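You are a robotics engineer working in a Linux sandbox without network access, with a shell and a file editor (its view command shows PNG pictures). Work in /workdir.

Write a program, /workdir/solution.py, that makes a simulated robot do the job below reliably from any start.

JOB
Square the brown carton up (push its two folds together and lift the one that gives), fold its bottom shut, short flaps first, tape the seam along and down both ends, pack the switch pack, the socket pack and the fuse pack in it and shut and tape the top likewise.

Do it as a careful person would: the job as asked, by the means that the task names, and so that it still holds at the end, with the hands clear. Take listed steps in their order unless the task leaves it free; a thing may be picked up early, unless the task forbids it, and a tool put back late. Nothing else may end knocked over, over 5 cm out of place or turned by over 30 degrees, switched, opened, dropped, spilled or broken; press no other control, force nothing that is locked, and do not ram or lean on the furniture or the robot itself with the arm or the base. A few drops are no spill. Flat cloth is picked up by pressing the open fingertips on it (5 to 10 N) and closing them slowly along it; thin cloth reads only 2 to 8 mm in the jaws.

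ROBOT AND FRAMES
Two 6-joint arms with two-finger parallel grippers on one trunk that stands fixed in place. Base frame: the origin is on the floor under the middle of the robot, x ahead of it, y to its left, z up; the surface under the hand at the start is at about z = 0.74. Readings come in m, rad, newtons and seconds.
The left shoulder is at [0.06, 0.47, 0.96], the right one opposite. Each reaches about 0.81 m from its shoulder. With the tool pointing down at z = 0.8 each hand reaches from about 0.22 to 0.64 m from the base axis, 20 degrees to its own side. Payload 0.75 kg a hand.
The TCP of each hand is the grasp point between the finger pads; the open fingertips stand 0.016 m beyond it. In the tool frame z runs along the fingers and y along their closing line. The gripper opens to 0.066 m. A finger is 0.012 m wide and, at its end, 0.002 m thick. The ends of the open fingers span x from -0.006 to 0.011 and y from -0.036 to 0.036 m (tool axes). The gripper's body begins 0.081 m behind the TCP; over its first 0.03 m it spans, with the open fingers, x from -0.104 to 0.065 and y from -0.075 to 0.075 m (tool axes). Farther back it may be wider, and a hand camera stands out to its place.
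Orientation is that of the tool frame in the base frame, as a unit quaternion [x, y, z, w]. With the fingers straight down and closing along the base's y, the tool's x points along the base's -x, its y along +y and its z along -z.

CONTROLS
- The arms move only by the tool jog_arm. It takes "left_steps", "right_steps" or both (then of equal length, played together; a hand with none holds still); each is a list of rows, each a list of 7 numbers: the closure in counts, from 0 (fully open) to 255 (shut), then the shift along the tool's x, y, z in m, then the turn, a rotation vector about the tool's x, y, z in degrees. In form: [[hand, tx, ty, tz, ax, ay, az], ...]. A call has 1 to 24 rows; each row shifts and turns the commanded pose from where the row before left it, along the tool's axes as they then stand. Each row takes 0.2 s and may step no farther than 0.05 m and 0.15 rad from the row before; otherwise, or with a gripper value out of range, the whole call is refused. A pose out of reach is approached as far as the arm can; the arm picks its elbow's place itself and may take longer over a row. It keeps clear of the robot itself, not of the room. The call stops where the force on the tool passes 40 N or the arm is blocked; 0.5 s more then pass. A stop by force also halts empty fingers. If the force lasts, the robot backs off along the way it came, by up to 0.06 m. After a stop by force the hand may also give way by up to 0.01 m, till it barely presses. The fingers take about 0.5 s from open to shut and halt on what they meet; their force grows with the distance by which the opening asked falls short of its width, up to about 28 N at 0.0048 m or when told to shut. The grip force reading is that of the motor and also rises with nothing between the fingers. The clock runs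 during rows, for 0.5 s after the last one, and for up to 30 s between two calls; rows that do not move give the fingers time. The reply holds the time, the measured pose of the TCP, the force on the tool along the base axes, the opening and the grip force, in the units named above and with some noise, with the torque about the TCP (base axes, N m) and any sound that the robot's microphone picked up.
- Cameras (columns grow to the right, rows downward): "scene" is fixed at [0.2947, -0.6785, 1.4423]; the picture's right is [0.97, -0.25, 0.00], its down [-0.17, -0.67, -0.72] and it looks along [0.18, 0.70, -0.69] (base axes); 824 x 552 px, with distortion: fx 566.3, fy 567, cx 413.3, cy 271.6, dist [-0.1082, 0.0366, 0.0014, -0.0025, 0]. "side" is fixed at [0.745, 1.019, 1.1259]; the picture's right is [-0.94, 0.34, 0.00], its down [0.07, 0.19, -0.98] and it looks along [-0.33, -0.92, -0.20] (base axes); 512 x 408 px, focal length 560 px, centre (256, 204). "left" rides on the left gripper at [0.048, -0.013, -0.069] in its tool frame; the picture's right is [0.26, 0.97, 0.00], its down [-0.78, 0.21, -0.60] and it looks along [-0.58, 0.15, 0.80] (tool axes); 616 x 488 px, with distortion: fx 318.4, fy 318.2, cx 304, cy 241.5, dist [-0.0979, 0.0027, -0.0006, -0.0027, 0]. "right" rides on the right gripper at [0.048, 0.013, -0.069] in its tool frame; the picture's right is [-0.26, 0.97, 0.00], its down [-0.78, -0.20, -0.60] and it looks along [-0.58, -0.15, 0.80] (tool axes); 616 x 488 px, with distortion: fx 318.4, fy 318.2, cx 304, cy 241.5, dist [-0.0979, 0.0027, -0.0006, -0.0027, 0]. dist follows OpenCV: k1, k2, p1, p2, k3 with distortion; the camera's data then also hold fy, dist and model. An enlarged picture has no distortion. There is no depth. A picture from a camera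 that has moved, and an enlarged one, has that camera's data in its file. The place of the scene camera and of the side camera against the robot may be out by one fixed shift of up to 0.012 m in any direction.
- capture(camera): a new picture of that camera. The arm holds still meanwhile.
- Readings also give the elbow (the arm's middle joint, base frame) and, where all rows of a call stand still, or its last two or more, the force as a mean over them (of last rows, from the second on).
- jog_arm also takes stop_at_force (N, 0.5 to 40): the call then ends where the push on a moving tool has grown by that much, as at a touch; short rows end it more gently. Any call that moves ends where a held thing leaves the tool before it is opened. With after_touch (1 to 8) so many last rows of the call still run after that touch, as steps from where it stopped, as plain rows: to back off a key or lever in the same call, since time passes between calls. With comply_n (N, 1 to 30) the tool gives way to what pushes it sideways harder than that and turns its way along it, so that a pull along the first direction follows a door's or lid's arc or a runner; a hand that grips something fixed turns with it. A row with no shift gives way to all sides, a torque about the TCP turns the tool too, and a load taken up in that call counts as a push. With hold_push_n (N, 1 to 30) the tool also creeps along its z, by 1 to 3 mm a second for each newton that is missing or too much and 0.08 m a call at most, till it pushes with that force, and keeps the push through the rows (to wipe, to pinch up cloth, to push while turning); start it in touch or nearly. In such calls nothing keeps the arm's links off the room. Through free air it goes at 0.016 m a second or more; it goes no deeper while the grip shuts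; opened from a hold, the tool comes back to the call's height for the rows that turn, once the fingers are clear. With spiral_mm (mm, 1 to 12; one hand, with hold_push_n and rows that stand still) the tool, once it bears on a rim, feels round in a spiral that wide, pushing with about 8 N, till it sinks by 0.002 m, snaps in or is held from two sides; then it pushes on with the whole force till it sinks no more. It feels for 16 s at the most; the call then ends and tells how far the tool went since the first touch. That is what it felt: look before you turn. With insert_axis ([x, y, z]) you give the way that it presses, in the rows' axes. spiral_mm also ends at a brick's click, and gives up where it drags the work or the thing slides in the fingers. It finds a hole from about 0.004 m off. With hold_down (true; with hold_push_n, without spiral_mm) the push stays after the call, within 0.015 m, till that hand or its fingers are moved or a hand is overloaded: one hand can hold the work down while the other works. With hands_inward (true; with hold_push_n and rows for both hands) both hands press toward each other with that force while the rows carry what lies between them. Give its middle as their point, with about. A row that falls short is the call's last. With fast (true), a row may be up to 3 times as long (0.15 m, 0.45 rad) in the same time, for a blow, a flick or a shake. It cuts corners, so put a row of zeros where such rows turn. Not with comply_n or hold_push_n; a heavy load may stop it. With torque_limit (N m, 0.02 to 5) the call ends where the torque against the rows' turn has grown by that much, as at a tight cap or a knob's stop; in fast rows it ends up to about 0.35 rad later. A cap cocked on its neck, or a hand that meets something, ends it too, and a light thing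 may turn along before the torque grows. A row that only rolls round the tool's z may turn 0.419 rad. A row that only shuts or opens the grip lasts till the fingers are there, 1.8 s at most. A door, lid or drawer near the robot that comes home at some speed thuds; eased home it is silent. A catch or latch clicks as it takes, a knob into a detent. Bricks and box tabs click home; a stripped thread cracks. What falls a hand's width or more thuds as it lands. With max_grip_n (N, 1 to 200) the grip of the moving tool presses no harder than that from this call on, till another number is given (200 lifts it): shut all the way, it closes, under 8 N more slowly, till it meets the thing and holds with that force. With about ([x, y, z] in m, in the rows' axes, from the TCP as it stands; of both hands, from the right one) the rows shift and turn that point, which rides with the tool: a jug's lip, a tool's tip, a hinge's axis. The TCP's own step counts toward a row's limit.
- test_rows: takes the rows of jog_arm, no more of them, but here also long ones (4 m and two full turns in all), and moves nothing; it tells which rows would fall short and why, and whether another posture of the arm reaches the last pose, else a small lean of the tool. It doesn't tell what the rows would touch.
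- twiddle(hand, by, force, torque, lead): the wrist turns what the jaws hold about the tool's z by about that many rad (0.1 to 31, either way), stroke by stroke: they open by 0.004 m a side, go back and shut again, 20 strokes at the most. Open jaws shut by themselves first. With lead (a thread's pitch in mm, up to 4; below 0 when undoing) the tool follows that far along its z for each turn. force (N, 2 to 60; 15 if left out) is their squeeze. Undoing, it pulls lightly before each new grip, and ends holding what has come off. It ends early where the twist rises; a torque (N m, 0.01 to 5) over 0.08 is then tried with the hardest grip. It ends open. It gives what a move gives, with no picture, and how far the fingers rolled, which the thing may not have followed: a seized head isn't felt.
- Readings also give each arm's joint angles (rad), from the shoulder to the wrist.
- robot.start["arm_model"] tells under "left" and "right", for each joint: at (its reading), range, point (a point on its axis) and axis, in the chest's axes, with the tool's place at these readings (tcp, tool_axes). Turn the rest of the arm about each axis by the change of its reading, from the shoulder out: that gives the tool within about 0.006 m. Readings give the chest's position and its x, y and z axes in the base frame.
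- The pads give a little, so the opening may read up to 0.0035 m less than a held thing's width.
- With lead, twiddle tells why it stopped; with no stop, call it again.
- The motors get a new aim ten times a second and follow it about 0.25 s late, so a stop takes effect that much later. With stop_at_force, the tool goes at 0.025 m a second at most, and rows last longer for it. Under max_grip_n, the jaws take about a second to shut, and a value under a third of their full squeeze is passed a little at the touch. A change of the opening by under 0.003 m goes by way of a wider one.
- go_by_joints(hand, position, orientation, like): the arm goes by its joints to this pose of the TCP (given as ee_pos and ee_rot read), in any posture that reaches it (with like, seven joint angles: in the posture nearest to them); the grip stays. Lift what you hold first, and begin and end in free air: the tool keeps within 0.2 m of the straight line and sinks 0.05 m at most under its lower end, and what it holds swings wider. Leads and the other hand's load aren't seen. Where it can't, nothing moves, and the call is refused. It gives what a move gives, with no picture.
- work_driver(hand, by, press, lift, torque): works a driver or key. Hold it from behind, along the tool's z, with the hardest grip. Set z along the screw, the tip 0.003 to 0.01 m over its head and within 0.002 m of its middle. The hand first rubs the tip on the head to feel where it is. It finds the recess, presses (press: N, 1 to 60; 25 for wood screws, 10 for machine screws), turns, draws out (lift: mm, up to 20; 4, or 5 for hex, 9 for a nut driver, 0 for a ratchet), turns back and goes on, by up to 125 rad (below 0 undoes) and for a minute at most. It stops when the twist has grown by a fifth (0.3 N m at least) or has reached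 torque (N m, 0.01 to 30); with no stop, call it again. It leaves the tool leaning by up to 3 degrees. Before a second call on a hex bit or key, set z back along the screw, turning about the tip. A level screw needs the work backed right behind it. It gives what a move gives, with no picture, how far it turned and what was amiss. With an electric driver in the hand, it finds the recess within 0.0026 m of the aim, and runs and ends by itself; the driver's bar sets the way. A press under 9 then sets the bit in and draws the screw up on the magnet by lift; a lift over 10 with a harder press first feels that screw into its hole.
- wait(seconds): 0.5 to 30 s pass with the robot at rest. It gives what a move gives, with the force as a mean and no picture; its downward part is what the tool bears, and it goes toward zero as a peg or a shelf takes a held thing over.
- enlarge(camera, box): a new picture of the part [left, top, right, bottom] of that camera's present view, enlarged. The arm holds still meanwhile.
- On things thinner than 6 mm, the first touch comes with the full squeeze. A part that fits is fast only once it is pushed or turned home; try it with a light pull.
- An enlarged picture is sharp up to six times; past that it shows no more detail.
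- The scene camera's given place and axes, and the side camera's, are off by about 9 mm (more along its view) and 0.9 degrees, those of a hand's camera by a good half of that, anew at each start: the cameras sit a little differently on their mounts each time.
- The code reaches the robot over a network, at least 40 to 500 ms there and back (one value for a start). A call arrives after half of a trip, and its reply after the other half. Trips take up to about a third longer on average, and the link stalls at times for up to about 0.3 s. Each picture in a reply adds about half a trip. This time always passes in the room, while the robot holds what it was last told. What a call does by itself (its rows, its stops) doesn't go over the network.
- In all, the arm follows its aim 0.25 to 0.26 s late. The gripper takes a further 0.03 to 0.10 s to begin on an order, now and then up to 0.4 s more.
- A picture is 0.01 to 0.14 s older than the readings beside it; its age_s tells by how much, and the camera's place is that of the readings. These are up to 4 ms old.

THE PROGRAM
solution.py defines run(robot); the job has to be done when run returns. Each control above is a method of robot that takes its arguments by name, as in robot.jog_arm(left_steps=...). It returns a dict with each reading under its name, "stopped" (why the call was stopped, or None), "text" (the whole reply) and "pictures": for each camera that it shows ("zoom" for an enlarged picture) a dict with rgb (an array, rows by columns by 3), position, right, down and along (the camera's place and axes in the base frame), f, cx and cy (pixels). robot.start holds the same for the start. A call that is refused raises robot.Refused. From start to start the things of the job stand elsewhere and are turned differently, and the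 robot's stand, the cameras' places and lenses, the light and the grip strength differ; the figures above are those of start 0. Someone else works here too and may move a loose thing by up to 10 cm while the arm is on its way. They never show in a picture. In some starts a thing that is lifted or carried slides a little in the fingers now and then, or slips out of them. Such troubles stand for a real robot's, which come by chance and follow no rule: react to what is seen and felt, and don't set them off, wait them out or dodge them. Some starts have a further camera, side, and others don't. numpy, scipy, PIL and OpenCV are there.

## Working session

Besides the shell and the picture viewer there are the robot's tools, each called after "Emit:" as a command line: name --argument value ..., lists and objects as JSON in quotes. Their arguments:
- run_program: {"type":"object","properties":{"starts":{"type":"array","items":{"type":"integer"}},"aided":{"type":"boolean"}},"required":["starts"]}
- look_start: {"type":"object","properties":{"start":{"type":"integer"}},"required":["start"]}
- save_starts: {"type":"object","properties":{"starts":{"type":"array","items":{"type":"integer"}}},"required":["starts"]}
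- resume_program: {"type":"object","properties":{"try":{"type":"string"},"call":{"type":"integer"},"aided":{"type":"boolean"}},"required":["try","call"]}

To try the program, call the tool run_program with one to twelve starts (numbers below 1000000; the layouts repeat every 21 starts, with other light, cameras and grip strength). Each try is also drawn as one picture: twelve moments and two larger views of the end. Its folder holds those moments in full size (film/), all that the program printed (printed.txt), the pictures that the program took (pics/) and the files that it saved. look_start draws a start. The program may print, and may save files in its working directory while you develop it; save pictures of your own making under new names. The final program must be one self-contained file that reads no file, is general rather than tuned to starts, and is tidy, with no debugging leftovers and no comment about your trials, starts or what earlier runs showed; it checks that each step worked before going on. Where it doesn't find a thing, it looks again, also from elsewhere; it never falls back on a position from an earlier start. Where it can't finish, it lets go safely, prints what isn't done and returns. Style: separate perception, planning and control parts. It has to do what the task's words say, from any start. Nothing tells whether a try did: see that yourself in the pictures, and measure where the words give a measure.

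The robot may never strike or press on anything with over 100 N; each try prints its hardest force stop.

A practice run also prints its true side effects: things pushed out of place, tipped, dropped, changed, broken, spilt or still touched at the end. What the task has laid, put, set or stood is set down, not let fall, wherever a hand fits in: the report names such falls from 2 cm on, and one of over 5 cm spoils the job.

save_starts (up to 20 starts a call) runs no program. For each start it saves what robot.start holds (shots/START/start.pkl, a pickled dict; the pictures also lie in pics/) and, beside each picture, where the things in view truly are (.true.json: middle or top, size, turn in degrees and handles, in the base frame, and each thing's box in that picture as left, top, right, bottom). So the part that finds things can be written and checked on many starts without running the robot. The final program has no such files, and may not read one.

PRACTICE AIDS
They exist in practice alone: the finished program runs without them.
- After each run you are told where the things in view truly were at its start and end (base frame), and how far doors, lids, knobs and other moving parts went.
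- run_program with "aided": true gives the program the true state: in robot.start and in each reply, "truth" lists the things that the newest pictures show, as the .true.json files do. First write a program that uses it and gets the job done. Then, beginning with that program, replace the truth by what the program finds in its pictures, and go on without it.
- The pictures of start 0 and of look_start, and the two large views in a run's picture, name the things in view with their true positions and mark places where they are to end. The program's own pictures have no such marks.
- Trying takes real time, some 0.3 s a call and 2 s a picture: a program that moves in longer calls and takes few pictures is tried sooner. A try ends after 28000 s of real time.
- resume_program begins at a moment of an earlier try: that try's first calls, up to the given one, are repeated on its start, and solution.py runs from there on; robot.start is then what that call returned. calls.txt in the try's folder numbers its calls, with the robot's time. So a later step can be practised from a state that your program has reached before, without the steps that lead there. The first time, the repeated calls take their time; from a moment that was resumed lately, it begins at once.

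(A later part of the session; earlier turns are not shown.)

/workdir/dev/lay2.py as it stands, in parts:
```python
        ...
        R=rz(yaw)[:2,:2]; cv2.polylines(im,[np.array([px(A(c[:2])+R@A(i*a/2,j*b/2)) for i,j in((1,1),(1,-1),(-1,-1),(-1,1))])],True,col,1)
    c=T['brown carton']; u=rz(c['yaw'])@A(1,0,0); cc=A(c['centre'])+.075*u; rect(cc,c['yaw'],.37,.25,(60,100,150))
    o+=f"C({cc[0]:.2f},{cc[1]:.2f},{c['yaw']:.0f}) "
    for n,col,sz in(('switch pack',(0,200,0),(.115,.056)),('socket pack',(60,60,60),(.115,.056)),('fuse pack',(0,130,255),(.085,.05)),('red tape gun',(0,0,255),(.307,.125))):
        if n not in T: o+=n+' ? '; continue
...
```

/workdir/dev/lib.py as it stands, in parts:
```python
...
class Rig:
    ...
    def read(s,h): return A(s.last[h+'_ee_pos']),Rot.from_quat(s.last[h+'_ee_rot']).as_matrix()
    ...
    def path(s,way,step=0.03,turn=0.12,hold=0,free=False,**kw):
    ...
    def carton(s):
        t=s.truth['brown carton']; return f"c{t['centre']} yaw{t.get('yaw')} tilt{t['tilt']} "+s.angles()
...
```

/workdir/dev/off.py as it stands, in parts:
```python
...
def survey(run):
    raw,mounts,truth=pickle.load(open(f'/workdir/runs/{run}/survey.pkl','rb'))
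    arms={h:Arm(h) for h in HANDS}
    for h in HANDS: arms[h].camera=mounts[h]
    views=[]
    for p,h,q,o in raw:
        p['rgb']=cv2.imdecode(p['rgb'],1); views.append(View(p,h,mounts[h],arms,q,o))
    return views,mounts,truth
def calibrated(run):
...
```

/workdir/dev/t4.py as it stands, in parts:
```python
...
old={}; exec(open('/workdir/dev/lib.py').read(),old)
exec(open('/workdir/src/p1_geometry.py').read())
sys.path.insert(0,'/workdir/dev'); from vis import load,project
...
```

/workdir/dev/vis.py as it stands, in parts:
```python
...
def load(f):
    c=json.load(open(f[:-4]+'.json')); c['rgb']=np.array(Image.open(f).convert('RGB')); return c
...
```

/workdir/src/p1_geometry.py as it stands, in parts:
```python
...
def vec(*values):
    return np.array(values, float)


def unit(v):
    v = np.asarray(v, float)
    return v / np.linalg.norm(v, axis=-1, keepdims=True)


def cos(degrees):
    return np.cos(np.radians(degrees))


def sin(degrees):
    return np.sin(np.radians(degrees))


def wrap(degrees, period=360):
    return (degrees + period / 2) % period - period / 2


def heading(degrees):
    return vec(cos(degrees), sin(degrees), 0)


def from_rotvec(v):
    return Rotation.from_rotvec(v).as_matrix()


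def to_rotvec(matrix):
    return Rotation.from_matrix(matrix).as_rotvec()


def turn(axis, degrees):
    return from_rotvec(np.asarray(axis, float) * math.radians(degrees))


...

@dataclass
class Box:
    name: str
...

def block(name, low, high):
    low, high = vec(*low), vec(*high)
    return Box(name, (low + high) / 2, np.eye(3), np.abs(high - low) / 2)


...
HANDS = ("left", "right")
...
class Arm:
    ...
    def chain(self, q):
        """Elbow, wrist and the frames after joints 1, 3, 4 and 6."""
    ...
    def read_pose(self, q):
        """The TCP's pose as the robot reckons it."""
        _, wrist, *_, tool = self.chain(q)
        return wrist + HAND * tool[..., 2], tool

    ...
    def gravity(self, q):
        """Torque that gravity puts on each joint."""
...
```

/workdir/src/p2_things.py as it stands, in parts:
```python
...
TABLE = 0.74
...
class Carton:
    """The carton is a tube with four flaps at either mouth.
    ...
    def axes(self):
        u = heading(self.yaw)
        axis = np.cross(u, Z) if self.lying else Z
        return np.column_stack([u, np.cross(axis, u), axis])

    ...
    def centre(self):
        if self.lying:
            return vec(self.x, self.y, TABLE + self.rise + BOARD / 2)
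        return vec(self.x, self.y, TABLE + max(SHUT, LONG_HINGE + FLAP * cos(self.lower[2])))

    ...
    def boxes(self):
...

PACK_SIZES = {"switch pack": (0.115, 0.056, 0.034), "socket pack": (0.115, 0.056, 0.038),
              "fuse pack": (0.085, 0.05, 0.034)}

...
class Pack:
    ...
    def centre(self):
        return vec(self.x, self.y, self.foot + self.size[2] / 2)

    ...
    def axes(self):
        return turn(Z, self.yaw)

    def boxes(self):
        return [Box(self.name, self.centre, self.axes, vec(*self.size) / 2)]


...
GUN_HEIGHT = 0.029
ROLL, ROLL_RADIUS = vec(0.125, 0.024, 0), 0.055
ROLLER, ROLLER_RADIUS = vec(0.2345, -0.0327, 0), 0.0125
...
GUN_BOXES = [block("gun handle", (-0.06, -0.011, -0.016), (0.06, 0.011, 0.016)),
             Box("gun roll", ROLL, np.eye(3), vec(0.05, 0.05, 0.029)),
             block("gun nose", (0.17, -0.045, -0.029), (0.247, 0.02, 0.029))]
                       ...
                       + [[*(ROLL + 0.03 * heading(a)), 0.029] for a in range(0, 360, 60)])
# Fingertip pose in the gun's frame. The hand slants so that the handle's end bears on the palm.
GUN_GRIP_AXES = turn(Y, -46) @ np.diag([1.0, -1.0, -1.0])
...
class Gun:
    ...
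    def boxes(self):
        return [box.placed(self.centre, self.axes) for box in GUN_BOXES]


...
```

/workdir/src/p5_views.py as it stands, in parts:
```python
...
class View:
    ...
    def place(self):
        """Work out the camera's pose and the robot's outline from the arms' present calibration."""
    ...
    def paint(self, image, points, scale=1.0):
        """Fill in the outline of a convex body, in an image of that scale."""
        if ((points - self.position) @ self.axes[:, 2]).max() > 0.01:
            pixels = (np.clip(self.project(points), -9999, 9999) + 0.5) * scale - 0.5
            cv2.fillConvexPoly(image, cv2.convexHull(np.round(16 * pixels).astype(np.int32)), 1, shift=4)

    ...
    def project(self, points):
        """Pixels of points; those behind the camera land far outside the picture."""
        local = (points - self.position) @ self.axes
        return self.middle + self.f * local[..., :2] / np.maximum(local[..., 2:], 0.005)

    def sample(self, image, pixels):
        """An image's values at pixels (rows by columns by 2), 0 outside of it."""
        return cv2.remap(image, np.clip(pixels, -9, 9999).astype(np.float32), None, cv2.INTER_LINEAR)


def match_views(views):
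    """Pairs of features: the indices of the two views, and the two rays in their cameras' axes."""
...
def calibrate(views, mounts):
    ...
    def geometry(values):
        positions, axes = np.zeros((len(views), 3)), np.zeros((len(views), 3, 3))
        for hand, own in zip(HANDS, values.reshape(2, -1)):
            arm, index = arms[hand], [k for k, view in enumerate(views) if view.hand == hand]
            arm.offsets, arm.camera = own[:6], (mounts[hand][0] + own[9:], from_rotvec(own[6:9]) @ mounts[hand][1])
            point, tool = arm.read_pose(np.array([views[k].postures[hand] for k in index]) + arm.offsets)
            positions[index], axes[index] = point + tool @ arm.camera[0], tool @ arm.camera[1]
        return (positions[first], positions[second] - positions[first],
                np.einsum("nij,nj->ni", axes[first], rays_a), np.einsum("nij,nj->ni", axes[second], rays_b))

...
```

View /workdir/v/a.png

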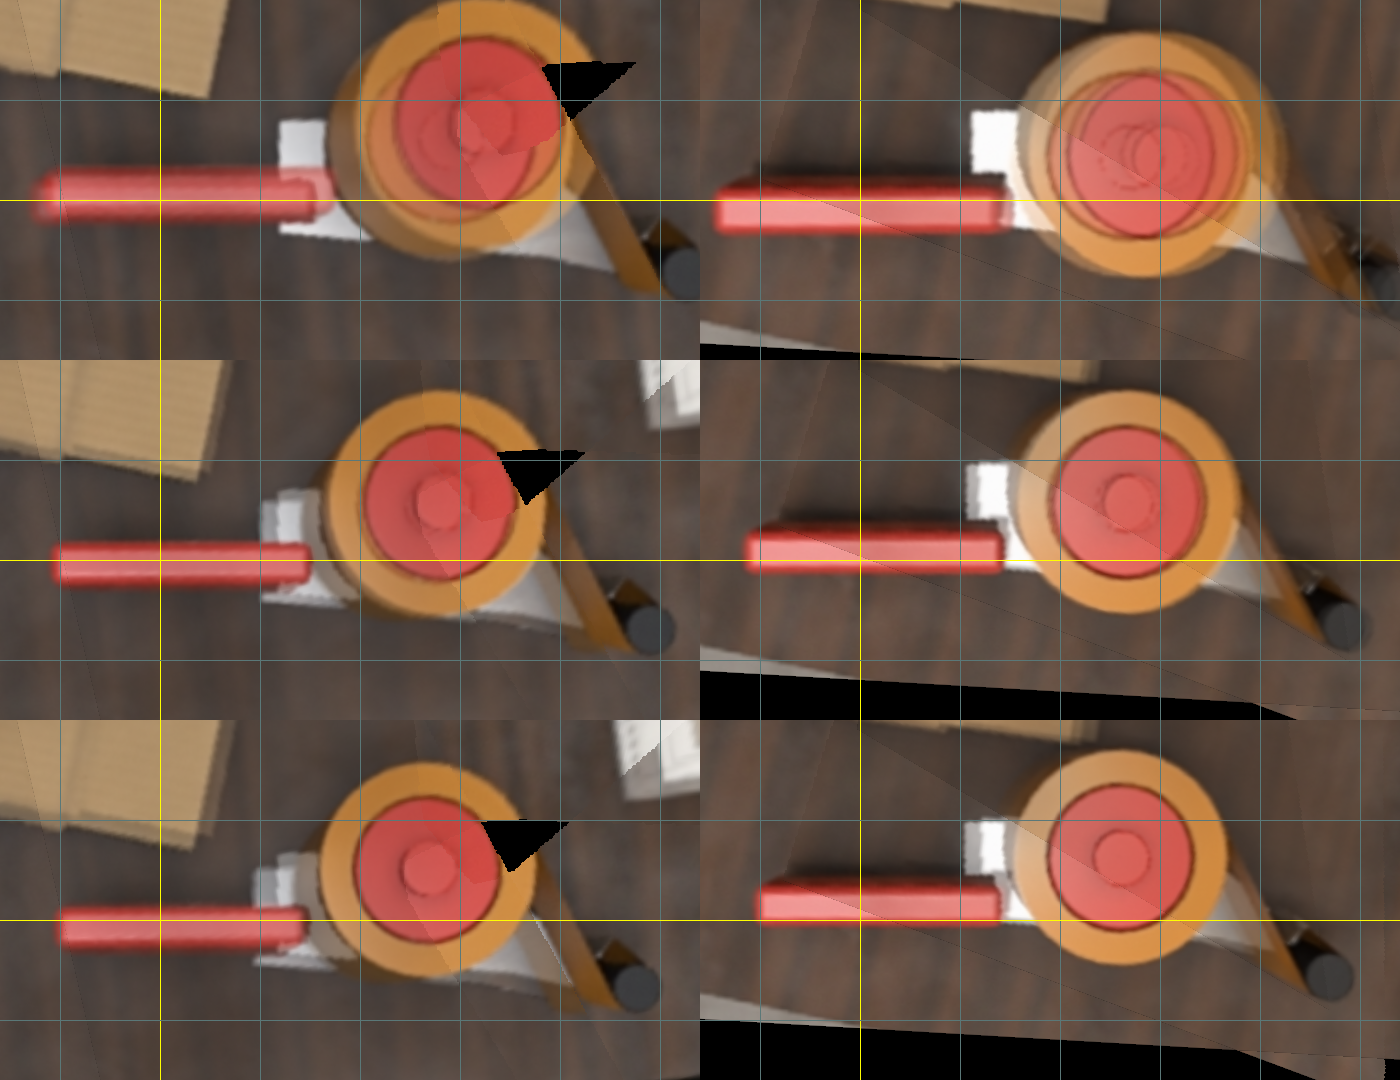

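View /workdir/v/b.png

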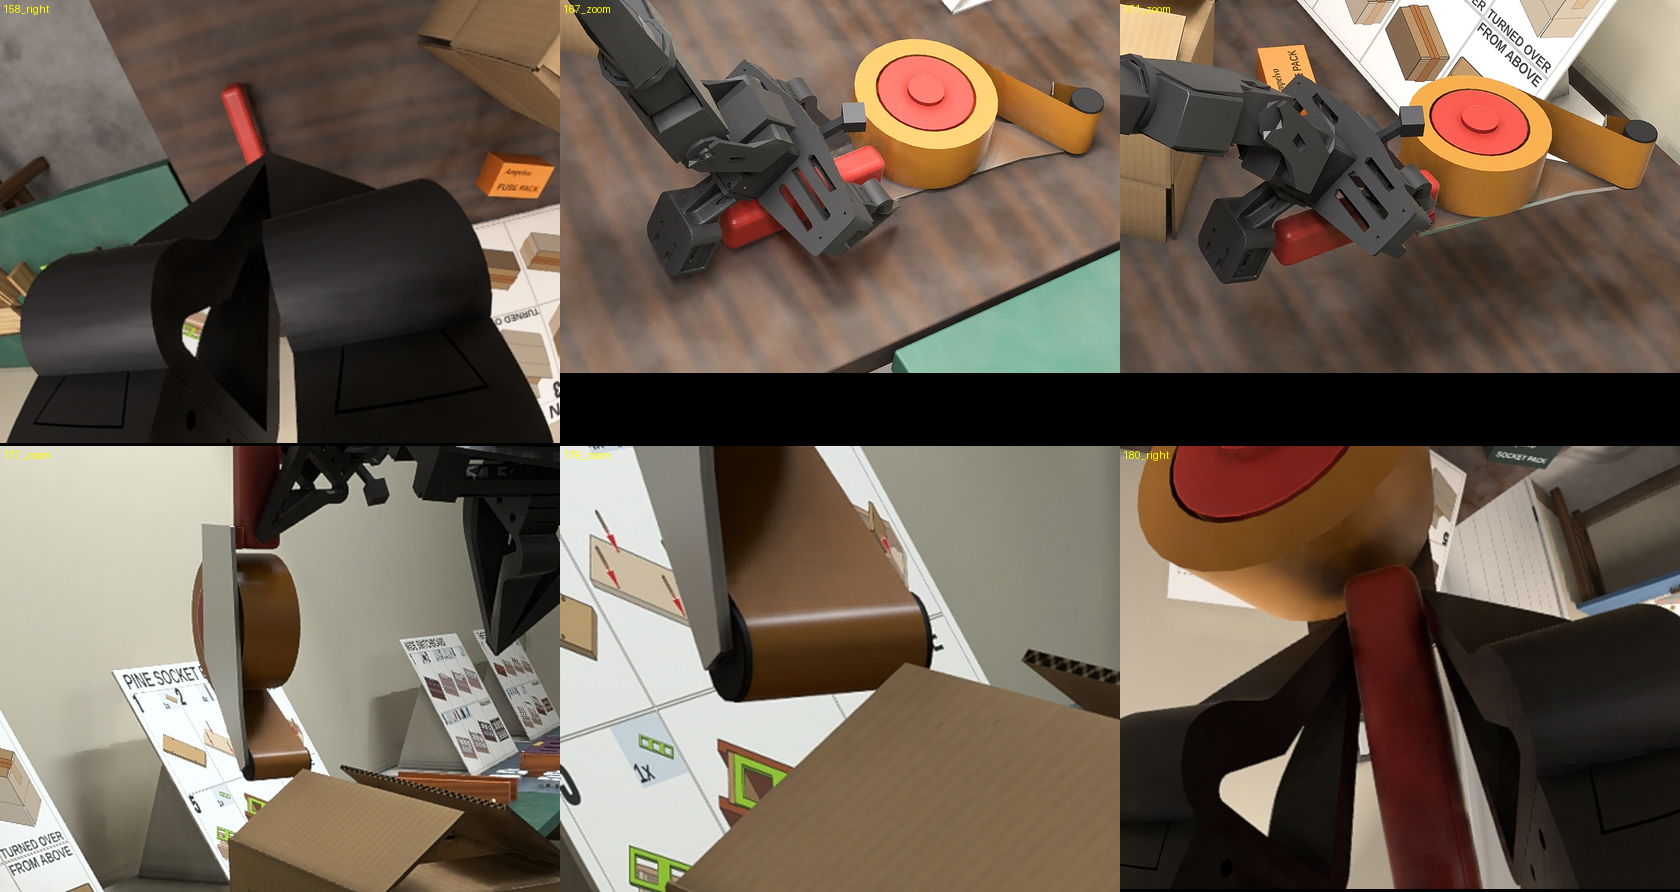

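```bash
cd /workdir && python3 - <<'E'
s=open('src/p1_geometry.py').read()
old=s[s.index("@dataclass\nclass Box:"):s.index("def block(")]
new='''CUBE = np.array(list(itertools.product((-1.0, 1.0), repeat=3)))


@dataclass
class Box:
    name: str
    centre: np.ndarray
    axes: np.ndarray
    half: np.ndarray

    def corners(self):
        return self.centre + (CUBE * self.half) @ self.axes.T

    def edges(self, spacing):
        """Points on the edges, as shares of the half sizes, and the edges' directions there."""
        points, directions = [], []
        for axis, direction in enumerate(np.eye(3)):
            count = int(2 * self.half[axis] / spacing)
            for corner in CUBE[CUBE[:, axis] < 0]:
                points += [corner + (2 * k + 1) / count * direction for k in range(count)]
            directions += [direction] * 4 * count
        return np.array(points), np.array(directions)

    def core(self):
        """Half sizes of a box that lies just inside."""
        return self.half - 0.0004

    def hides(self, points, eye):
        start = (points - self.centre) @ self.axes
        way = (eye - self.centre) @ self.axes - start + 1e-9
        near, far = (-self.core() - start) / way, (self.core() - start) / way
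        enter, leave = np.minimum(near, far).max(-1), np.maximum(near, far).min(-1)
        return (enter < leave) & (leave > 0) & (enter < 1)

    def distance(self, points):
        """Signed distance of points from the surface."""
        over = np.abs((points - self.centre) @ self.axes) - self.half
        return np.linalg.norm(np.maximum(over, 0), axis=-1) + np.minimum(over.max(-1), 0)

    def placed(self, origin, axes):
        return type(self)(self.name, origin + axes @ self.centre, axes @ self.axes, self.half)

    def grown(self, margin):
        return replace(self, half=self.half + margin)


class Drum(Box):
    """The cylinder about z that fills a box."""

    def corners(self):
        return self.centre + (self.edges(self.half[0] / 3)[0] * self.half) @ self.axes.T

    def edges(self, spacing):
        angles = np.linspace(0, 360, int(2 * math.pi * self.half[0] / spacing), endpoint=False)
        rim = np.column_stack([cos(angles), sin(angles), 0 * angles])
        return np.vstack([rim - Z, rim + Z]), np.tile(np.cross(Z, rim), (2, 1))

    def core(self):
        return self.half * vec(0.78, 0.78, 1) - 0.0004

    def distance(self, points):
        local = (points - self.centre) @ self.axes
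        over = np.stack([np.hypot(local[..., 0], local[..., 1]), np.abs(local[..., 2])], -1) - self.half[1:]
        return np.linalg.norm(np.maximum(over, 0), axis=-1) + np.minimum(over.max(-1), 0)


'''
s=s.replace(old,new); open('src/p1_geometry.py','w').write(s)
s=open('src/p2_things.py').read()
old=s[s.index("ROLL, ROLL_RADIUS"):s.index("# Fingertip pose in the gun")]
new='''ROLL, ROLL_RADIUS = vec(0.132, 0.029, 0), 0.055
ROLLER, ROLLER_RADIUS = vec(0.236, -0.0325, 0), 0.0125
TAPE_WIDTH = 0.048
GUN_MASS, GUN_BALANCE = 0.55, vec(0.12, 0, 0)
GUN_PARTS = [block("gun handle", (-0.06, -0.011, -0.016), (0.064, 0.011, 0.016)),
             Drum("gun roll", ROLL, np.eye(3), vec(ROLL_RADIUS, ROLL_RADIUS, TAPE_WIDTH / 2)),
             Drum("gun hub", ROLL, np.eye(3), vec(0.038, 0.038, TAPE_WIDTH / 2 + 0.0005)),
             Box("gun tape", vec(0.2015, -0.0105, 0), turn(Z, -55), vec(0.041, 0.0005, TAPE_WIDTH / 2)),
             Drum("gun roller", ROLLER, np.eye(3), vec(ROLLER_RADIUS, ROLLER_RADIUS, 0.026))]
GUN_SPHERES = np.array([[-0.045, 0, 0, 0.02], [0, 0, 0, 0.02], [*ROLLER, 0.029], [0.2, -0.01, 0, 0.029]]
                       + [[*(ROLL + 0.03 * heading(a)), 0.029] for a in range(0, 360, 60)])
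'''
s=s.replace(old,new).replace("for box in GUN_BOXES]","for box in GUN_PARTS]"); open('src/p2_things.py','w').write(s)
E
cat > src/p6_fitting.py <<'E'


# ======================================================================================
# Perception: fitting models to pictures
# ======================================================================================

def tones(rgb):
    """Logarithms of red over green, blue over green, and brightness."""
    red, green, blue = np.moveaxis(np.log(np.asarray(rgb, np.float32) + 6), -1, 0)
    return np.stack([red - green, blue - green, np.maximum(red, green)], -1)


def between(values, low, high, soft):
    return np.clip(np.minimum(values - low, high - values) / soft + 0.5, 0, 1)


# Ranges of the three tones, counted from those of the flat carton.
PLAIN_CARD = vec(0.22, -0.33, 5.15)
COLOURS = {"card": ((-0.16, 0.16), (-0.2, 0.14), (-0.5, 0.6)),
           "carton": ((-0.09, 0.13), (-0.2, 0.09), (-1.5, 0.45)),
           "table": ((-0.14, 0.12), (0.08, 0.33), (-1.9, -0.25)),
           "switch pack": ((-2, -0.42), (-4, -0.1), (-1.3, 1.5)),
           "socket pack": ((-0.6, -0.2), (0.12, 0.6), (-2.6, -0.25)),
           "fuse pack": ((0.14, 0.9), (-3, -0.17), (-1.1, 1.5)),
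           "red": ((0.32, 3), (-0.22, 0.6), (-1.8, 1.5)),
           "gun": ((0.12, 3), (-3, 0.6), (-1.8, 1.5))}


def colour_map(view, colour, card):
    """How well each pixel has the colour, from 0 to 1. `card` holds each camera's tones of the carton."""
    values = tones(cv2.GaussianBlur(view.rgb, (0, 0), 1.0)) - card[view.hand]
    return np.prod([between(values[..., k], *COLOURS[colour][k], soft)
                    for k, soft in enumerate((0.05, 0.05, 0.2))], axis=0).astype(np.float32)


class Plane:
    """A level grid over the table, on which the views can be laid."""

    def __init__(self, height, step=0.004, low=(0.1, -0.68), high=(0.86, 0.42)):
        self.step = step
        xs, ys = np.arange(low[0], high[0], step), np.arange(low[1], high[1], step)
        self.points = np.stack([*np.meshgrid(xs, ys), np.full((len(ys), len(xs)), height)], -1)

    def mean(self, views, images):
        """The images' mean at each point, and the weight of the views behind it."""
        total = weight = 0
        for view, image in zip(views, images):
            pixels = view.project(self.points)
            seen = view.sample(view.free.astype(np.float32), pixels) * unit(view.position - self.points)[..., 2] ** 2
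            total, weight = total + seen * view.sample(image, pixels), weight + seen
        return (total / np.maximum(weight, 1e-3)).astype(np.float32), weight

    def best_match(self, values, boxes, yaws, rim=0.012):
        """Where the boxes' footprint has high values inside and low ones round it: score, x, y, yaw."""
        size = math.ceil((max(np.linalg.norm(box.corners()[:, :2], axis=1).max() for box in boxes) + rim) / self.step)
        patch = np.dstack([*np.meshgrid(*[np.arange(-size, size + 1) * self.step] * 2), np.zeros((2 * size + 1,) * 2)])
        best = (-1.0, 0, 0, 0)
        for yaw in yaws:
            gap = np.min([box.distance(patch @ turn(Z, yaw) + box.centre[2] * Z) for box in boxes], axis=0)
            inside, around = gap < 0, (gap > 0) & (gap < rim)
            score = cv2.filter2D(values, -1, inside / inside.sum() - 0.8 * around / around.sum(),
                                 borderType=cv2.BORDER_CONSTANT)
            at = np.unravel_index(score.argmax(), score.shape)
            best = max(best, (float(score[at]), *self.points[at][:2], yaw))
        return best


def fit_outline(make, starts, steps, views, maps, others, scale=0.3):
    """Search for the values whose solids, `make(values)`, best cover the colour in the views.

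    Returns them with the share of their outline's area that has the colour.
    """
    evidence, known = [], []
    nearest = [min(np.linalg.norm(box.centre - view.position) for box in make(starts[0])) for view in views]
    for view, colour, depth in zip(views, maps, nearest):
        covered = (~view.free).astype(np.uint8)
        for box in others:
            if np.linalg.norm(box.centre - view.position) < depth + 0.03:
                view.paint(covered, box.corners())
        known.append(cv2.resize(1 - covered.astype(np.float32), None, fx=scale, fy=scale, interpolation=cv2.INTER_AREA))
        evidence.append(cv2.resize(colour - 0.45, None, fx=scale, fy=scale, interpolation=cv2.INTER_AREA) * known[-1])

    def cover(values, images):
        bodies, total = [box.corners() for box in make(values)], 0.0
        for view, image in zip(views, images):
            mask = np.zeros(image.shape, np.uint8)
            for body in bodies:
                view.paint(mask, body, scale)
            total += float((image * mask).sum())
        return total

    def climb(values, score, factor):
        for _ in range(12):
            before = score
            for step in np.diag(steps * factor):
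                for sign in (1, -1):
                    while (trial := cover(values + sign * step, evidence)) > score + 0.5:
                        values, score = values + sign * step, trial
            if score == before:
                break
        return score, values

    climbed = [climb(values, cover(values, evidence), 4) for values in map(np.array, starts)]
    score, values = max(climbed, key=lambda result: result[0])
    for factor in (2, 1, 0.5):
        score, values = climb(values, score, factor)
    area = cover(values, known)
    return values, (score / area + 0.45 if area > 25 else 0.0)


def match_edges(view, solids, others, points, directions, reach):
    """For edge points that the view shows: their index, normal, found place along it, and weight."""
    index = np.flatnonzero(~np.any([box.hides(points, view.position) for box in solids + others], axis=0))
    pixels = view.project(points[index])
    tangent = view.project(points[index] + 0.001 * directions[index]) - pixels
    length = np.linalg.norm(tangent, axis=1)
    tangent = tangent / np.maximum(length, 1e-6)[:, None]
    normal = tangent[:, ::-1] * vec(-1, 1)
    offsets = np.arange(-reach - 1, reach + 1.1, 0.5)
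    lines = pixels[:, None] + offsets[:, None] * normal[:, None]
    if not len(index):
        return index, normal, np.zeros(0), np.zeros(0), np.zeros(0, bool)
    body = np.zeros((2 * view.free.shape[0], 2 * view.free.shape[1]), np.uint8)
    for box in solids:
        view.paint(body, box.corners(), 2.0)
    within = view.sample(body, 2 * lines + 0.5) > 0
    middle = len(offsets) // 2
    outline = within[:, middle - 2] != within[:, middle + 2]
    usable = (view.sample(view.free.astype(np.uint8), lines).all(1) & (length > 0.25)
              & (outline | within.all(1)))
    smooth = np.sqrt(cv2.GaussianBlur(view.rgb.astype(np.float32), (0, 0), 0.7) + 4)
    profile = sum(view.sample(smooth, lines + along * tangent[:, None]) for along in (-2, 0, 2)) / 3
    change = np.linalg.norm(profile[:, 2:] - profile[:, :-2], axis=-1)
    peaks = (change[:, 1:-1] >= change[:, :-2]) & (change[:, 1:-1] >= change[:, 2:])
    liking = peaks * np.sqrt(change[:, 1:-1]) * np.exp(-0.5 * (offsets[2:-2] / reach) ** 2)
    best, rows = liking.argmax(1) + 1, np.arange(len(index))
    before, peak, after = (change[rows, best + k] for k in (-1, 0, 1))
    found = offsets[best + 1] + 0.25 * np.clip((after - before) / np.maximum(2 * peak - before - after, 1e-6), -1, 1)
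    weight = peaks.any(1) * np.clip((peak - 0.12) / 0.5, 0, 1) * np.where(outline, 1, 0.6)
    return [column[usable] for column in (index, normal, (pixels * normal).sum(1) + found, weight, outline)]


def fit_edges(make, values, spread, views, others, reaches=(6, 4, 2.5), spacing=0.008):
    """Refine values so that the edges of `make(values)` lie on edges in the views.

    Returns them with the share of the outline that does.
    """
    start = np.array(values, float)
    samples = [box.edges(spacing) for box in make(start)]

    def edge_points(solids):
        return np.vstack([box.centre + (own * box.half) @ box.axes.T for box, (own, _) in zip(solids, samples)])

    for reach in reaches:
        solids = make(values)
        directions = np.vstack([own @ box.axes.T for box, (_, own) in zip(solids, samples)])
        matches = [match_edges(view, solids, others, edge_points(solids), directions, reach) for view in views]
        weight, outline = (np.concatenate([match[k] for match in matches]) for k in (3, 4))

        def misses(trial):
            points = edge_points(make(trial))
            return np.concatenate([(view.project(points[index]) * normal).sum(1) - found
                                   for view, (index, normal, found, _, _) in zip(views, matches)])

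        def residuals(trial):
            miss, scale = misses(trial), reach / 3
            return np.r_[np.sign(miss) * scale * np.sqrt(weight * np.log1p((miss / scale) ** 2)),
                         (trial - start) / spread]

        values = least_squares(residuals, values, x_scale=spread, max_nfev=6).x
    agree = (np.abs(misses(values)) < 1.5) & (weight > 0.15) & outline
    return values, agree.sum() / max(outline.sum(), 15)
E
cat > /tmp/t.py <<'E'
exec(open('/workdir/dev/off.py').read())
def draw(v,solids,im=None):
    im=v.rgb.copy() if im is None else im
    for b in solids:
        p=b.centre+(b.edges(.003)[0]*b.half)@b.axes.T; p=p[~np.any([o.hides(p,v.position) for o in solids],0)]
        for u in v.project(p): cv2.circle(im,tuple(np.round(np.clip(u,-99,999)).astype(int)),0,(0,255,255),-1)
    return im
for run in sys.argv[1:]:
    views,pts,miss,truth=calibrated(run); t0=time.time()
    card={h:PLAIN_CARD for h in HANDS}
    pl=Plane(.75,.006); m,w=pl.mean(views,[colour_map(v,'card',card) for v in views])
    s,x,y,yaw=pl.best_match(m,[Box('',0*Z,np.eye(3),vec(.185,.125,.1))],range(-140,-39,4),.024)
    t=truth['brown carton']; tc=np.array(t['centre'])+.075*heading(t['yaw'])
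    C=Carton(x,y,yaw)
    for h in HANDS:
        P=np.array([[C.at(a,C.rise,b) for a in np.linspace(-.14,.14,15)] for b in np.linspace(-.1,.1,11)])
        card[h]=np.median(np.vstack([tones(v.sample(v.rgb,v.project(P)))[v.sample(v.free.astype('u1'),v.project(P))>0] for v in views if v.hand==h]),0)
    val,sup=fit_edges(lambda v:Carton(*v).boxes(),vec(x,y,yaw),vec(.01,.01,3),views,[])
    print(run,'carton %.2f'%s,(vec(x,y)-tc[:2])*1000,yaw-t['yaw'],'->',(val[:2]-tc[:2])*1000,'%.1f %.2f'%(val[2]-t['yaw'],sup),card,'%.1fs'%(time.time()-t0))
    for n,sz in PACK_SIZES.items():
        t0=time.time(); pl=Plane(TABLE+sz[2]); maps=[colour_map(v,n,card) for v in views]; m,w=pl.mean(views,maps)
        s,x,y,yaw=pl.best_match(m,Pack(n,0,0,0,sz).boxes(),range(0,180,6)); t=truth[n]; tc=np.array(t['centre'])
        val,sup=fit_edges(lambda v:Pack(n,*v,sz).boxes(),vec(x,y,yaw),vec(.01,.01,5),views,[])
        print('  ',n,'%.2f'%s,(vec(x,y)-tc[:2])*1000,wrap(yaw-t['yaw'],180),'->',(val[:2]-tc[:2])*1000,'%.1f %.2f'%(wrap(val[2]-t['yaw'],180),sup),'%.1fs'%(time.time()-t0))
    pl=Plane(TABLE+.049); m,w=pl.mean(views,[colour_map(v,'red',card) for v in views])
    s,x,y,yaw=pl.best_match(m,[GUN_PARTS[0],GUN_PARTS[2]],range(-180,180,4)); t=truth['red tape gun']; tc=np.array(t['handles'][0])
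    val,sup=fit_edges(lambda v:Gun(*v).boxes(),vec(x,y,yaw),vec(.01,.01,5),views,[],spacing=.004)
    print('   gun %.2f'%s,(vec(x,y)-tc[:2])*1000,wrap(yaw-t['yaw']),'->',(val[:2]-tc[:2])*1000,'%.1f %.2f'%(wrap(val[2]-t['yaw']),sup))
    def gun(v):
        P=[block('',(v[0],-v[2],-.016),(v[1],v[2],.016)),Drum('',vec(v[3],v[4],v[9]),np.eye(3),vec(v[5],v[5],.024)),Drum('',vec(v[3],v[4],v[9]),np.eye(3),vec(v[6],v[6],.0245)),Drum('',vec(v[7],v[8],0),np.eye(3),vec(.0125,.0125,.026))]
        G=Gun(*tc[:2],t['yaw']); return [b.placed(G.centre,G.axes) for b in P]
    print('   ',fit_edges(gun,vec(-.06,.064,.011,.132,.029,.055,.038,.236,-.0325,0),np.full(10,.005),views,[],spacing=.004)[0]*1000)
E
python3 /tmp/t.py 057_start19 058_start15 058_start9 059_start16 059_start11
```

```text
057_start19 carton 0.90 [-2.925 -0.103] -1.0 -> [-4.245  1.302] -0.1 0.82 {'left': array([ 0.207, -0.315,  5.198], dtype=float32), 'right': array([ 0.227, -0.321,  5.247], dtype=float32)} 1.6s
   switch pack 0.80 [-4.  1.] -5.0 -> [-3.335  1.654] -0.4 0.94 1.1s
   socket pack 0.58 [-6.  0.] 2.0 -> [-3.747  1.31 ] -0.1 0.94 1.1s
   fuse pack 0.66 [-6.  0.] 0.0 -> [-5.269  1.434] -0.1 0.96 1.1s
   gun 0.76 [-4.  2.] -1.0 -> [-7.395  1.71 ] -1.1 0.68
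    [-63.568  63.543  11.682 124.619  28.462  53.867  37.919 229.481 -31.495   0.366]
058_start15 carton 0.89 [-0.925  1.897] -1.0 -> [0.714 1.793] 0.3 0.81 {'left': array([ 0.216, -0.36 ,  5.231], dtype=float32), 'right': array([ 0.222, -0.342,  5.22 ], dtype=float32)} 1.5s
   switch pack 0.74 [-3. -1.] 0.0 -> [-1.124  0.012] 0.7 0.93 1.1s
   socket pack 0.72 [-4.  4.] 3.0 -> [-1.353  2.757] 0.7 0.88 1.1s
   fuse pack 0.60 [-2.  3.] 1.0 -> [-1.494  0.469] 0.8 0.93 1.0s
   gun 0.68 [-3.  8.] -4.0 -> [-1.529  2.899] -0.8 0.61
    [-54.375  71.905  13.42  131.101  30.868  53.857  37.891 235.749 -28.973   0.44 ]
058_start9 carton 0.92 [-4.84   1.589] 0.0 -> [-3.942  2.838] 0.3 0.79 {'left': array([ 0.123, -0.278,  5.268], dtype=float32), 'right': array([ 0.208, -0.326,  5.215], dtype=float32)} 1.4s
   switch pack 0.60 [-6.  5.] -2.0 -> [-6.902  3.873] 1.0 0.77 1.1s
   socket pack 0.57 [-9.  7.] 0.0 -> [-8.467  5.529] 0.7 0.63 1.1s
   fuse pack 0.63 [-11.   5.] -6.0 -> [-5.959  6.687] -0.3 0.75 1.1s
   gun 0.76 [-3. 10.] -3.0 -> [-3.979  7.251] -1.4 0.59
    [-58.385  68.24   15.422 129.848  32.21   53.88   37.886 232.134 -24.21   -3.103]
059_start16 carton 0.88 [-3.537 -4.285] -3.0 -> [-3.988 -3.817] -0.9 0.69 {'left': array([ 0.223, -0.324,  5.124], dtype=float32), 'right': array([ 0.197, -0.302,  5.094], dtype=float32)} 1.5s
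   switch pack 0.64 [-1. -4.] -2.0 -> [-0.126 -2.482] -1.5 0.60 1.0s
   socket pack 0.69 [ 0. -4.] 0.0 -> [-0.234 -5.099] -0.5 0.72 1.0s
   fuse pack 0.63 [ -2. -10.] -2.0 -> [-2.545 -6.61 ] -0.6 0.68 1.0s
   gun 0.57 [-14.   0.] -4.0 -> [-12.567  -3.984] -2.5 0.36
    [-69.913  59.903   8.182 130.745  31.214  51.133  42.726 232.019 -36.248   2.941]
059_start11 carton 0.91 [ 6.652 -2.523] 2.0 -> [6.609 0.153] 0.4 0.72 {'left': array([ 0.173, -0.297,  5.088], dtype=float32), 'right': array([ 0.181, -0.294,  5.198], dtype=float32)} 1.4s
   switch pack 0.77 [5. 1.] -3.0 -> [6.738 0.842] -1.0 0.91 1.0s
   socket pack 0.60 [8. 1.] 1.0 -> [ 8.562 -0.707] -0.3 0.90 1.0s
   fuse pack 0.71 [4. 1.] -3.0 -> [ 6.424 -1.024] -0.8 0.91 1.0s
   gun 0.72 [ 4. -2.] 0.0 -> [ 2.631 -0.64 ] -0.8 0.67
    [-54.545  73.5     9.354 135.116  26.671  54.08   38.118 237.328 -30.12   -1.164]
```

```bash
cd /workdir && cat > dev/cal3.py <<'E'
exec(open('/workdir/dev/off.py').read())
import os
def things(v):
    v=v.reshape(-1,3); return Carton(*v[0]).boxes()+[Pack(n,*p,PACK_SIZES[n]).boxes()[0] for n,p in zip(PACK_SIZES,v[1:4])]+Gun(*v[4]).boxes()[:3]
def setup(run):
    views,pts,miss,truth=calibrated(run); mounts=pickle.load(open(f'/workdir/runs/{run}/survey.pkl','rb'))[1]
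    f=f'/workdir/runs/{run}/m.pkl'
    if not os.path.exists(f): pickle.dump(match_views(views),open(f,'wb'))
    t=truth['brown carton']; tc=np.array(t['centre'])+.075*heading(t['yaw']); g=truth['red tape gun']
    T=np.r_[tc[:2],t['yaw'],np.ravel([[*truth[n]['centre'][:2],truth[n]['yaw']] for n in PACK_SIZES]),g['handles'][0][:2],g['yaw']]
    return views,mounts,pickle.load(open(f,'rb')),T
def solve(views,mounts,M,T,terms,free,wepi=1,verbose=False):
    arms=views[0].arms; first,second,ra,rb=M; idx={h:[k for k,v in enumerate(views) if v.hand==h] for h in HANDS}
    Q={h:np.array([views[k].postures[h] for k in idx[h]]) for h in HANDS}; TAU={h:np.array([arms[h].gravity(q) for q in Q[h]]) for h in HANDS}
    DIR={h:np.sign(np.diff(Q[h],axis=0,prepend=Q[h][:1])) for h in HANDS}
    sp=dict(flex=[.004,.004,.004,.02,.02,.02],gs=[.01]*6,dir=[.006]*6,sin=[.02]*6,cos=[.02]*6,gain=[.02]*6,base=[.004]*3+[.006]*3,links=[.003]*6)
    one=np.r_[[.05]*6,[.006]*3,[.004]*3,np.ravel([sp[t] for t in terms])]
    spread=np.r_[one,one,np.tile([.02,.02,3] if free else [.0005,.0005,1],5)]; n=len(one)
    def geo(x):
        P,A=np.zeros((len(views),3)),np.zeros((len(views),3,3))
        for h,o in zip(HANDS,x[:2*n].reshape(2,-1)):
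            E=dict(zip(terms,o[12:].reshape(-1,6))); q=Q[h]+o[:6]
            for k,b in dict(flex=TAU[h],gs=np.tanh(TAU[h]/.03),dir=DIR[h],sin=np.sin(Q[h]),cos=np.cos(Q[h]),gain=Q[h]-Q[h].mean(0)).items():
                if k in E: q=q+E[k]*b
            p,R=arms[h].read_pose(q)
            if 'links' in E:
                e,w,b,fo,_,_=arms[h].chain(q); L=E['links']; p=p+unit(e-arms[h].shoulder)*L[0]+fo@L[1:4]+b[:,:,1]*L[4]+b[:,:,0]*L[5]
            if 'base' in E: B=from_rotvec(E['base'][3:]); p=arms[h].shoulder+(p-arms[h].shoulder)@B.T+E['base'][:3]; R=B@R
            P[idx[h]]=p+R@(mounts[h][0]+o[9:12]); A[idx[h]]=R@from_rotvec(o[6:9])@mounts[h][1]
        return P,A
    def epi(P,A):
        base=P[second]-P[first]; a=np.einsum('nij,nj->ni',A[first],ra); b=np.einsum('nij,nj->ni',A[second],rb)
        ca,cb=np.cross(base,a),np.cross(base,b); return 318*(ca*b).sum(1)/np.sqrt((ca**2+cb**2).sum(1))
    x=np.zeros(len(spread))
    for k,h in enumerate(HANDS): x[k*n:k*n+6]=arms[h].offsets; x[k*n+6:k*n+9]=to_rotvec(arms[h].camera[1]@mounts[h][1].T); x[k*n+9:k*n+12]=arms[h].camera[0]-mounts[h][0]
    for v in views: v.place()
    x[2*n:]=0; S=[b.edges(.012) for b in things(T)]
    pts=lambda so:np.vstack([b.centre+(o*b.half)@b.axes.T for b,(o,_) in zip(so,S)])
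    rob=lambda m,s,w:np.sign(m)*s*np.sqrt(w*np.log1p((m/s)**2))
    for reach in (12,6,3):
        so=things(T+x[2*n:]); d=np.vstack([o@b.axes.T for b,(_,o) in zip(so,S)]); ms=[match_edges(v,so,[],pts(so),d,reach) for v in views]
        ms=[[c[m[4]] for c in m] for m in ms]; W=np.concatenate([m[3] for m in ms])
        def edge(x):
            p=pts(things(T+x[2*n:])); 
            for v,a,b in zip(views,*geo(x)): v.position,v.axes=a,b
            return np.concatenate([(v.project(p[m[0]])*m[1]).sum(1)-m[2] for v,m in zip(views,ms)])
        x=least_squares(lambda x:np.r_[rob(epi(*geo(x)),1,wepi),rob(edge(x),reach/3,W),2*x/spread],x,x_scale=spread,max_nfev=5).x
        e=edge(x)
    print('  ',terms,'free' if free else 'true',wepi,'epi %.3f edge %.3f'%(np.median(np.abs(epi(*geo(x)))),np.median(np.abs(e[W>.3]))),np.round(x[2*n:].reshape(-1,3)[:,:2].ravel()*1000).astype(int))
    if verbose:
        for o in x[:2*n].reshape(2,-1): print('      ',np.round(np.degrees(o[:9]),1),np.round(o[9:]*1000,1))
    return x
if __name__=='__main__':
  for run in sys.argv[1:]:
    a=setup(run); print(run,len(a[2][0]))
    for terms,free in (([],1),([],0),(['flex'],1),(['gs'],1),(['dir'],1),(['gain'],1),(['base'],1),(['links'],1)): solve(*a,terms,free,.3,verbose=True if terms in (['flex'],['gs'],[]) else False)
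E
export OMP_NUM_THREADS=1 OPENBLAS_NUM_THREADS=1; (python3 dev/cal3.py 058_start9 059_start11 > /tmp/o1 2>&1 &  python3 dev/cal3.py 059_start16 057_start19 > /tmp/o2 2>&1; wait); cat /tmp/o1 /tmp/o2
```

```text
058_start9 5286
   [] free 0.3 epi 0.436 edge 0.585 [-4  3 -7  4 -7  6 -5  7 -2  5]
       [ 0.4  0.3  0.4 -3.2  2.  -1.  -0.5  0.4  0. ] [-1.3 -5.1 -0.8]
       [ 0.7 -0.   0.1 -0.2 -0.3  2.3 -0.5 -0.1  0. ] [-1.  -0.2 -2.5]
   [] true 0.3 epi 0.628 edge 0.692 [ 0  0 -1  1 -1  1  0  1  0  0]
       [ 0.4  0.7 -0.5 -3.2  2.  -1.2 -0.5  0.8  0.1] [-4.3 -4.6  0.2]
       [ 0.1 -0.1  0.1 -0.2 -0.3  2.2 -0.5 -0.1  0. ] [-1.2 -0.4 -2.4]
   ['flex'] free 0.3 epi 0.407 edge 0.558 [-4  3 -7  4 -8  6 -5  6 -2  5]
       [ 0.4  0.4 -0.3 -3.2  2.  -0.9 -0.6  0.4  0. ] [-0.9 -5.4 -1.4 -0.  -0.1  3.5 -1.8 -7.7  8.3]
       [ 0.8 -0.4  0.5 -0.3 -0.3  2.4 -0.4 -0.2  0. ] [-0.4  0.2 -3.2  0.   1.4 -1.8 -2.7 -3.4  1.7]
   ['gs'] free 0.3 epi 0.436 edge 0.595 [-3  3 -7  4 -7  6 -5  6 -2  4]
       [ 0.4  0.3  0.3 -3.1  2.  -1.  -0.5  0.4  0. ] [-1.3 -4.9 -0.6 -0.   0.2  0.2  0.2  0.   2.7]
       [ 0.7  0.2  0.  -0.2 -0.3  2.3 -0.4 -0.2  0. ] [-0.4 -0.  -3.4  0.   0.1  0.  -1.4 -1.   0.1]
   ['dir'] free 0.3 epi 0.417 edge 0.566 [-4  4 -7  4 -8  6 -6  7 -3  6]
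   ['gain'] free 0.3 epi 0.404 edge 0.550 [-4  2 -7  3 -7  4 -5  5 -3  3]
   ['base'] free 0.3 epi 0.386 edge 0.503 [-1  3 -4  3 -4  5 -2  6  0  4]
   ['links'] free 0.3 epi 0.411 edge 0.578 [-3  3 -6  4 -7  6 -4  7 -1  5]
059_start11 5306
   [] free 0.3 epi 0.381 edge 0.726 [ 5 -1  7 -1  7  5  6 -2  3 -1]
       [ 0.5  0.6 -1.2 -0.4 -1.2 -0.  -0.3 -0.7  0. ] [-0.2 -0.3 -1.4]
       [ 1.2 -0.4  0.5 -3.9 -2.   1.4 -0.1 -0.5  0. ] [-1.6 -2.3  3.6]
   [] true 0.3 epi 0.432 edge 0.769 [ 2  0  2  0  0  0  0 -1  0  0]
       [ 0.7  0.4 -0.7 -0.4 -1.2  0.2 -0.2 -1.  -0. ] [ 1.9 -0.9 -1.6]
       [ 1.5 -0.4  0.7 -3.9 -2.   1.5 -0.1 -0.5  0. ] [-1.8 -2.   3. ]
   ['flex'] free 0.3 epi 0.342 edge 0.630 [ 6 -2  7 -1  6  5  6 -2  3 -1]
       [ 0.5  1.  -1.3 -0.3 -1.2 -0.1 -0.2 -0.7  0. ] [  0.1   0.1  -1.8   0.   -0.6  -0.5   3.9  -3.5 -11.8]
       [ 1.2 -0.5  1.3 -4.  -1.9  1.5 -0.2 -0.5  0. ] [-1.7 -2.7  3.2  0.   0.9 -4.7 -2.3 -2.3 20.1]
   ['gs'] free 0.3 epi 0.369 edge 0.647 [ 5 -1  6  0  5  6  5 -1  2  0]
       [ 0.5  0.7 -1.2 -0.3 -1.2  0.  -0.3 -0.7  0. ] [-0.1 -0.2 -2.2  0.   0.5 -0.8  0.8 -1.1 -0.8]
       [ 1.3 -0.4  0.5 -3.9 -1.9  1.4 -0.2 -0.4  0. ] [-2.6 -2.7  4.4  0.  -0.3  0.3  0.1 -0.5  4.5]
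   ['dir'] free 0.3 epi 0.333 edge 0.598 [ 6 -3  7 -3  6  3  6 -4  3 -2]
   ['gain'] free 0.3 epi 0.338 edge 0.605 [ 7 -3  8 -3  7  3  7 -5  3 -3]
   ['base'] free 0.3 epi 0.298 edge 0.566 [ 6 -2  7 -3  6  4  7 -3  4 -1]
   ['links'] free 0.3 epi 0.336 edge 0.623 [ 7 -3  9 -3  8  3  8 -5  3 -3]
059_start16 4411
   [] free 0.3 epi 0.395 edge 0.477 [-4 -4  0 -2  0 -5 -4 -8 -8 -3]
       [ 1.9  0.6 -0.7 -3.2 -1.7  0.6 -0.4 -0.2  0. ] [-0.2 -1.9  3.6]
       [-2.5 -0.1 -0.4  4.   3.7 -0.7  0.  -0.7 -0. ] [5.1 1.9 0.2]
   [] true 0.3 epi 0.475 edge 0.665 [-2  0  0  0  1 -1 -1 -2  0  0]
       [ 1.6  0.5 -0.4 -3.2 -1.7  0.5 -0.4 -0.4  0. ] [ 1.4 -2.2  3. ]
       [-2.2  0.1 -1.   4.   3.6 -0.8 -0.3 -0.5 -0. ] [ 4.4 -0.4  0.7]
   ['flex'] free 0.3 epi 0.313 edge 0.398 [-4 -4  1 -2  1 -5 -4 -9 -8 -3]
       [ 1.9  0.6  0.1 -3.2 -1.7  0.4 -0.3 -0.1  0. ] [-1.1 -1.3  4.7  0.  -0.4 -3.6  3.   9.5  8.4]
       [-2.6  0.1 -0.1  4.1  3.7 -0.7 -0.  -0.6 -0. ] [ 4.7  1.3  0.3 -0.  -0.7 -1.6  3.8 -0.1  5. ]
   ['gs'] free 0.3 epi 0.372 edge 0.441 [-4 -4  0 -2  0 -4 -4 -8 -8 -3]
       [ 1.9  0.5 -0.5 -3.2 -1.7  0.5 -0.3 -0.2  0. ] [-0.5 -1.9  4.2 -0.   0.3 -0.4  0.6  1.   0.9]
       [-2.5 -0.1 -0.4  4.   3.7 -0.7 -0.  -0.7 -0. ] [ 5.2  1.6  0.5 -0.  -0.  -0.3  0.7 -0.5  0.7]
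   ['dir'] free 0.3 epi 0.340 edge 0.415 [-3 -3  2  0  2 -4 -2 -8 -7 -2]
   ['gain'] free 0.3 epi 0.354 edge 0.441 [-3 -4  2 -1  1 -4 -2 -8 -6 -3]
   ['base'] free 0.3 epi 0.318 edge 0.397 [-5 -2 -1  1 -1 -2 -4 -6 -6  0]
   ['links'] free 0.3 epi 0.348 edge 0.430 [-4 -3  0  0  0 -3 -3 -7 -6 -2]
057_start19 5202
   [] free 0.3 epi 0.355 edge 0.513 [-4  2 -3  2 -3  2 -4  1 -7  2]
       [ 1.7  0.5 -0.1 -5.3  0.8  2.7 -0.2 -0.5 -0. ] [ 3.3 -1.6 -3.2]
       [-0.8 -0.2  0.2  2.5  1.5  0.2 -0.4 -0.   0. ] [-3.2 -0.4 -4.7]
   [] true 0.3 epi 0.449 edge 0.594 [-1  1  0  1  0  1 -1  0 -1  0]
       [ 1.6  0.6 -0.5 -5.3  0.8  2.7 -0.2 -0.4 -0. ] [ 2.9 -1.5 -2.8]
       [-1.  -0.3  0.   2.5  1.5  0.  -0.3  0.  -0. ] [-3.4 -0.5 -4.1]
   ['flex'] free 0.3 epi 0.324 edge 0.482 [-2  2 -1  2 -1  2 -2  1 -4  0]
       [ 1.6  0.8  0.4 -5.3  0.8  2.6 -0.2 -0.5 -0. ] [ 2.7 -1.4 -2.4  0.  -0.7 -3.6 -5.7  7.3 -5. ]
       [-0.9  0.3  0.   2.5  1.5  0.2 -0.3 -0.1 -0. ] [-2.6 -0.3 -5.5 -0.  -0.6 -0.9 -6.9 -5.6  7.2]
   ['gs'] free 0.3 epi 0.354 edge 0.508 [-4  2 -3  2 -2  2 -4  1 -6  1]
       [ 1.7  0.5 -0.1 -5.3  0.8  2.8 -0.2 -0.5 -0. ] [ 2.8 -1.5 -2.9  0.   0.3 -0.1 -1.3  0.1  0.7]
       [-0.8 -0.2  0.1  2.5  1.5  0.2 -0.3 -0.  -0. ] [-3.3 -0.2 -4.6 -0.  -0.2  0.1 -0.9 -0.3  2.4]
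   ['dir'] free 0.3 epi 0.317 edge 0.464 [-4  1 -3  1 -3  1 -4  0 -7  0]
   ['gain'] free 0.3 epi 0.292 edge 0.467 [-4  1 -3  1 -3  1 -4  0 -7  0]
   ['base'] free 0.3 epi 0.327 edge 0.442 [-1  3 -1  3  0  3 -1  2 -3  2]
   ['links'] free 0.3 epi 0.316 edge 0.450 [-1  3 -1  3 -1  3 -1  2 -3  1]
```

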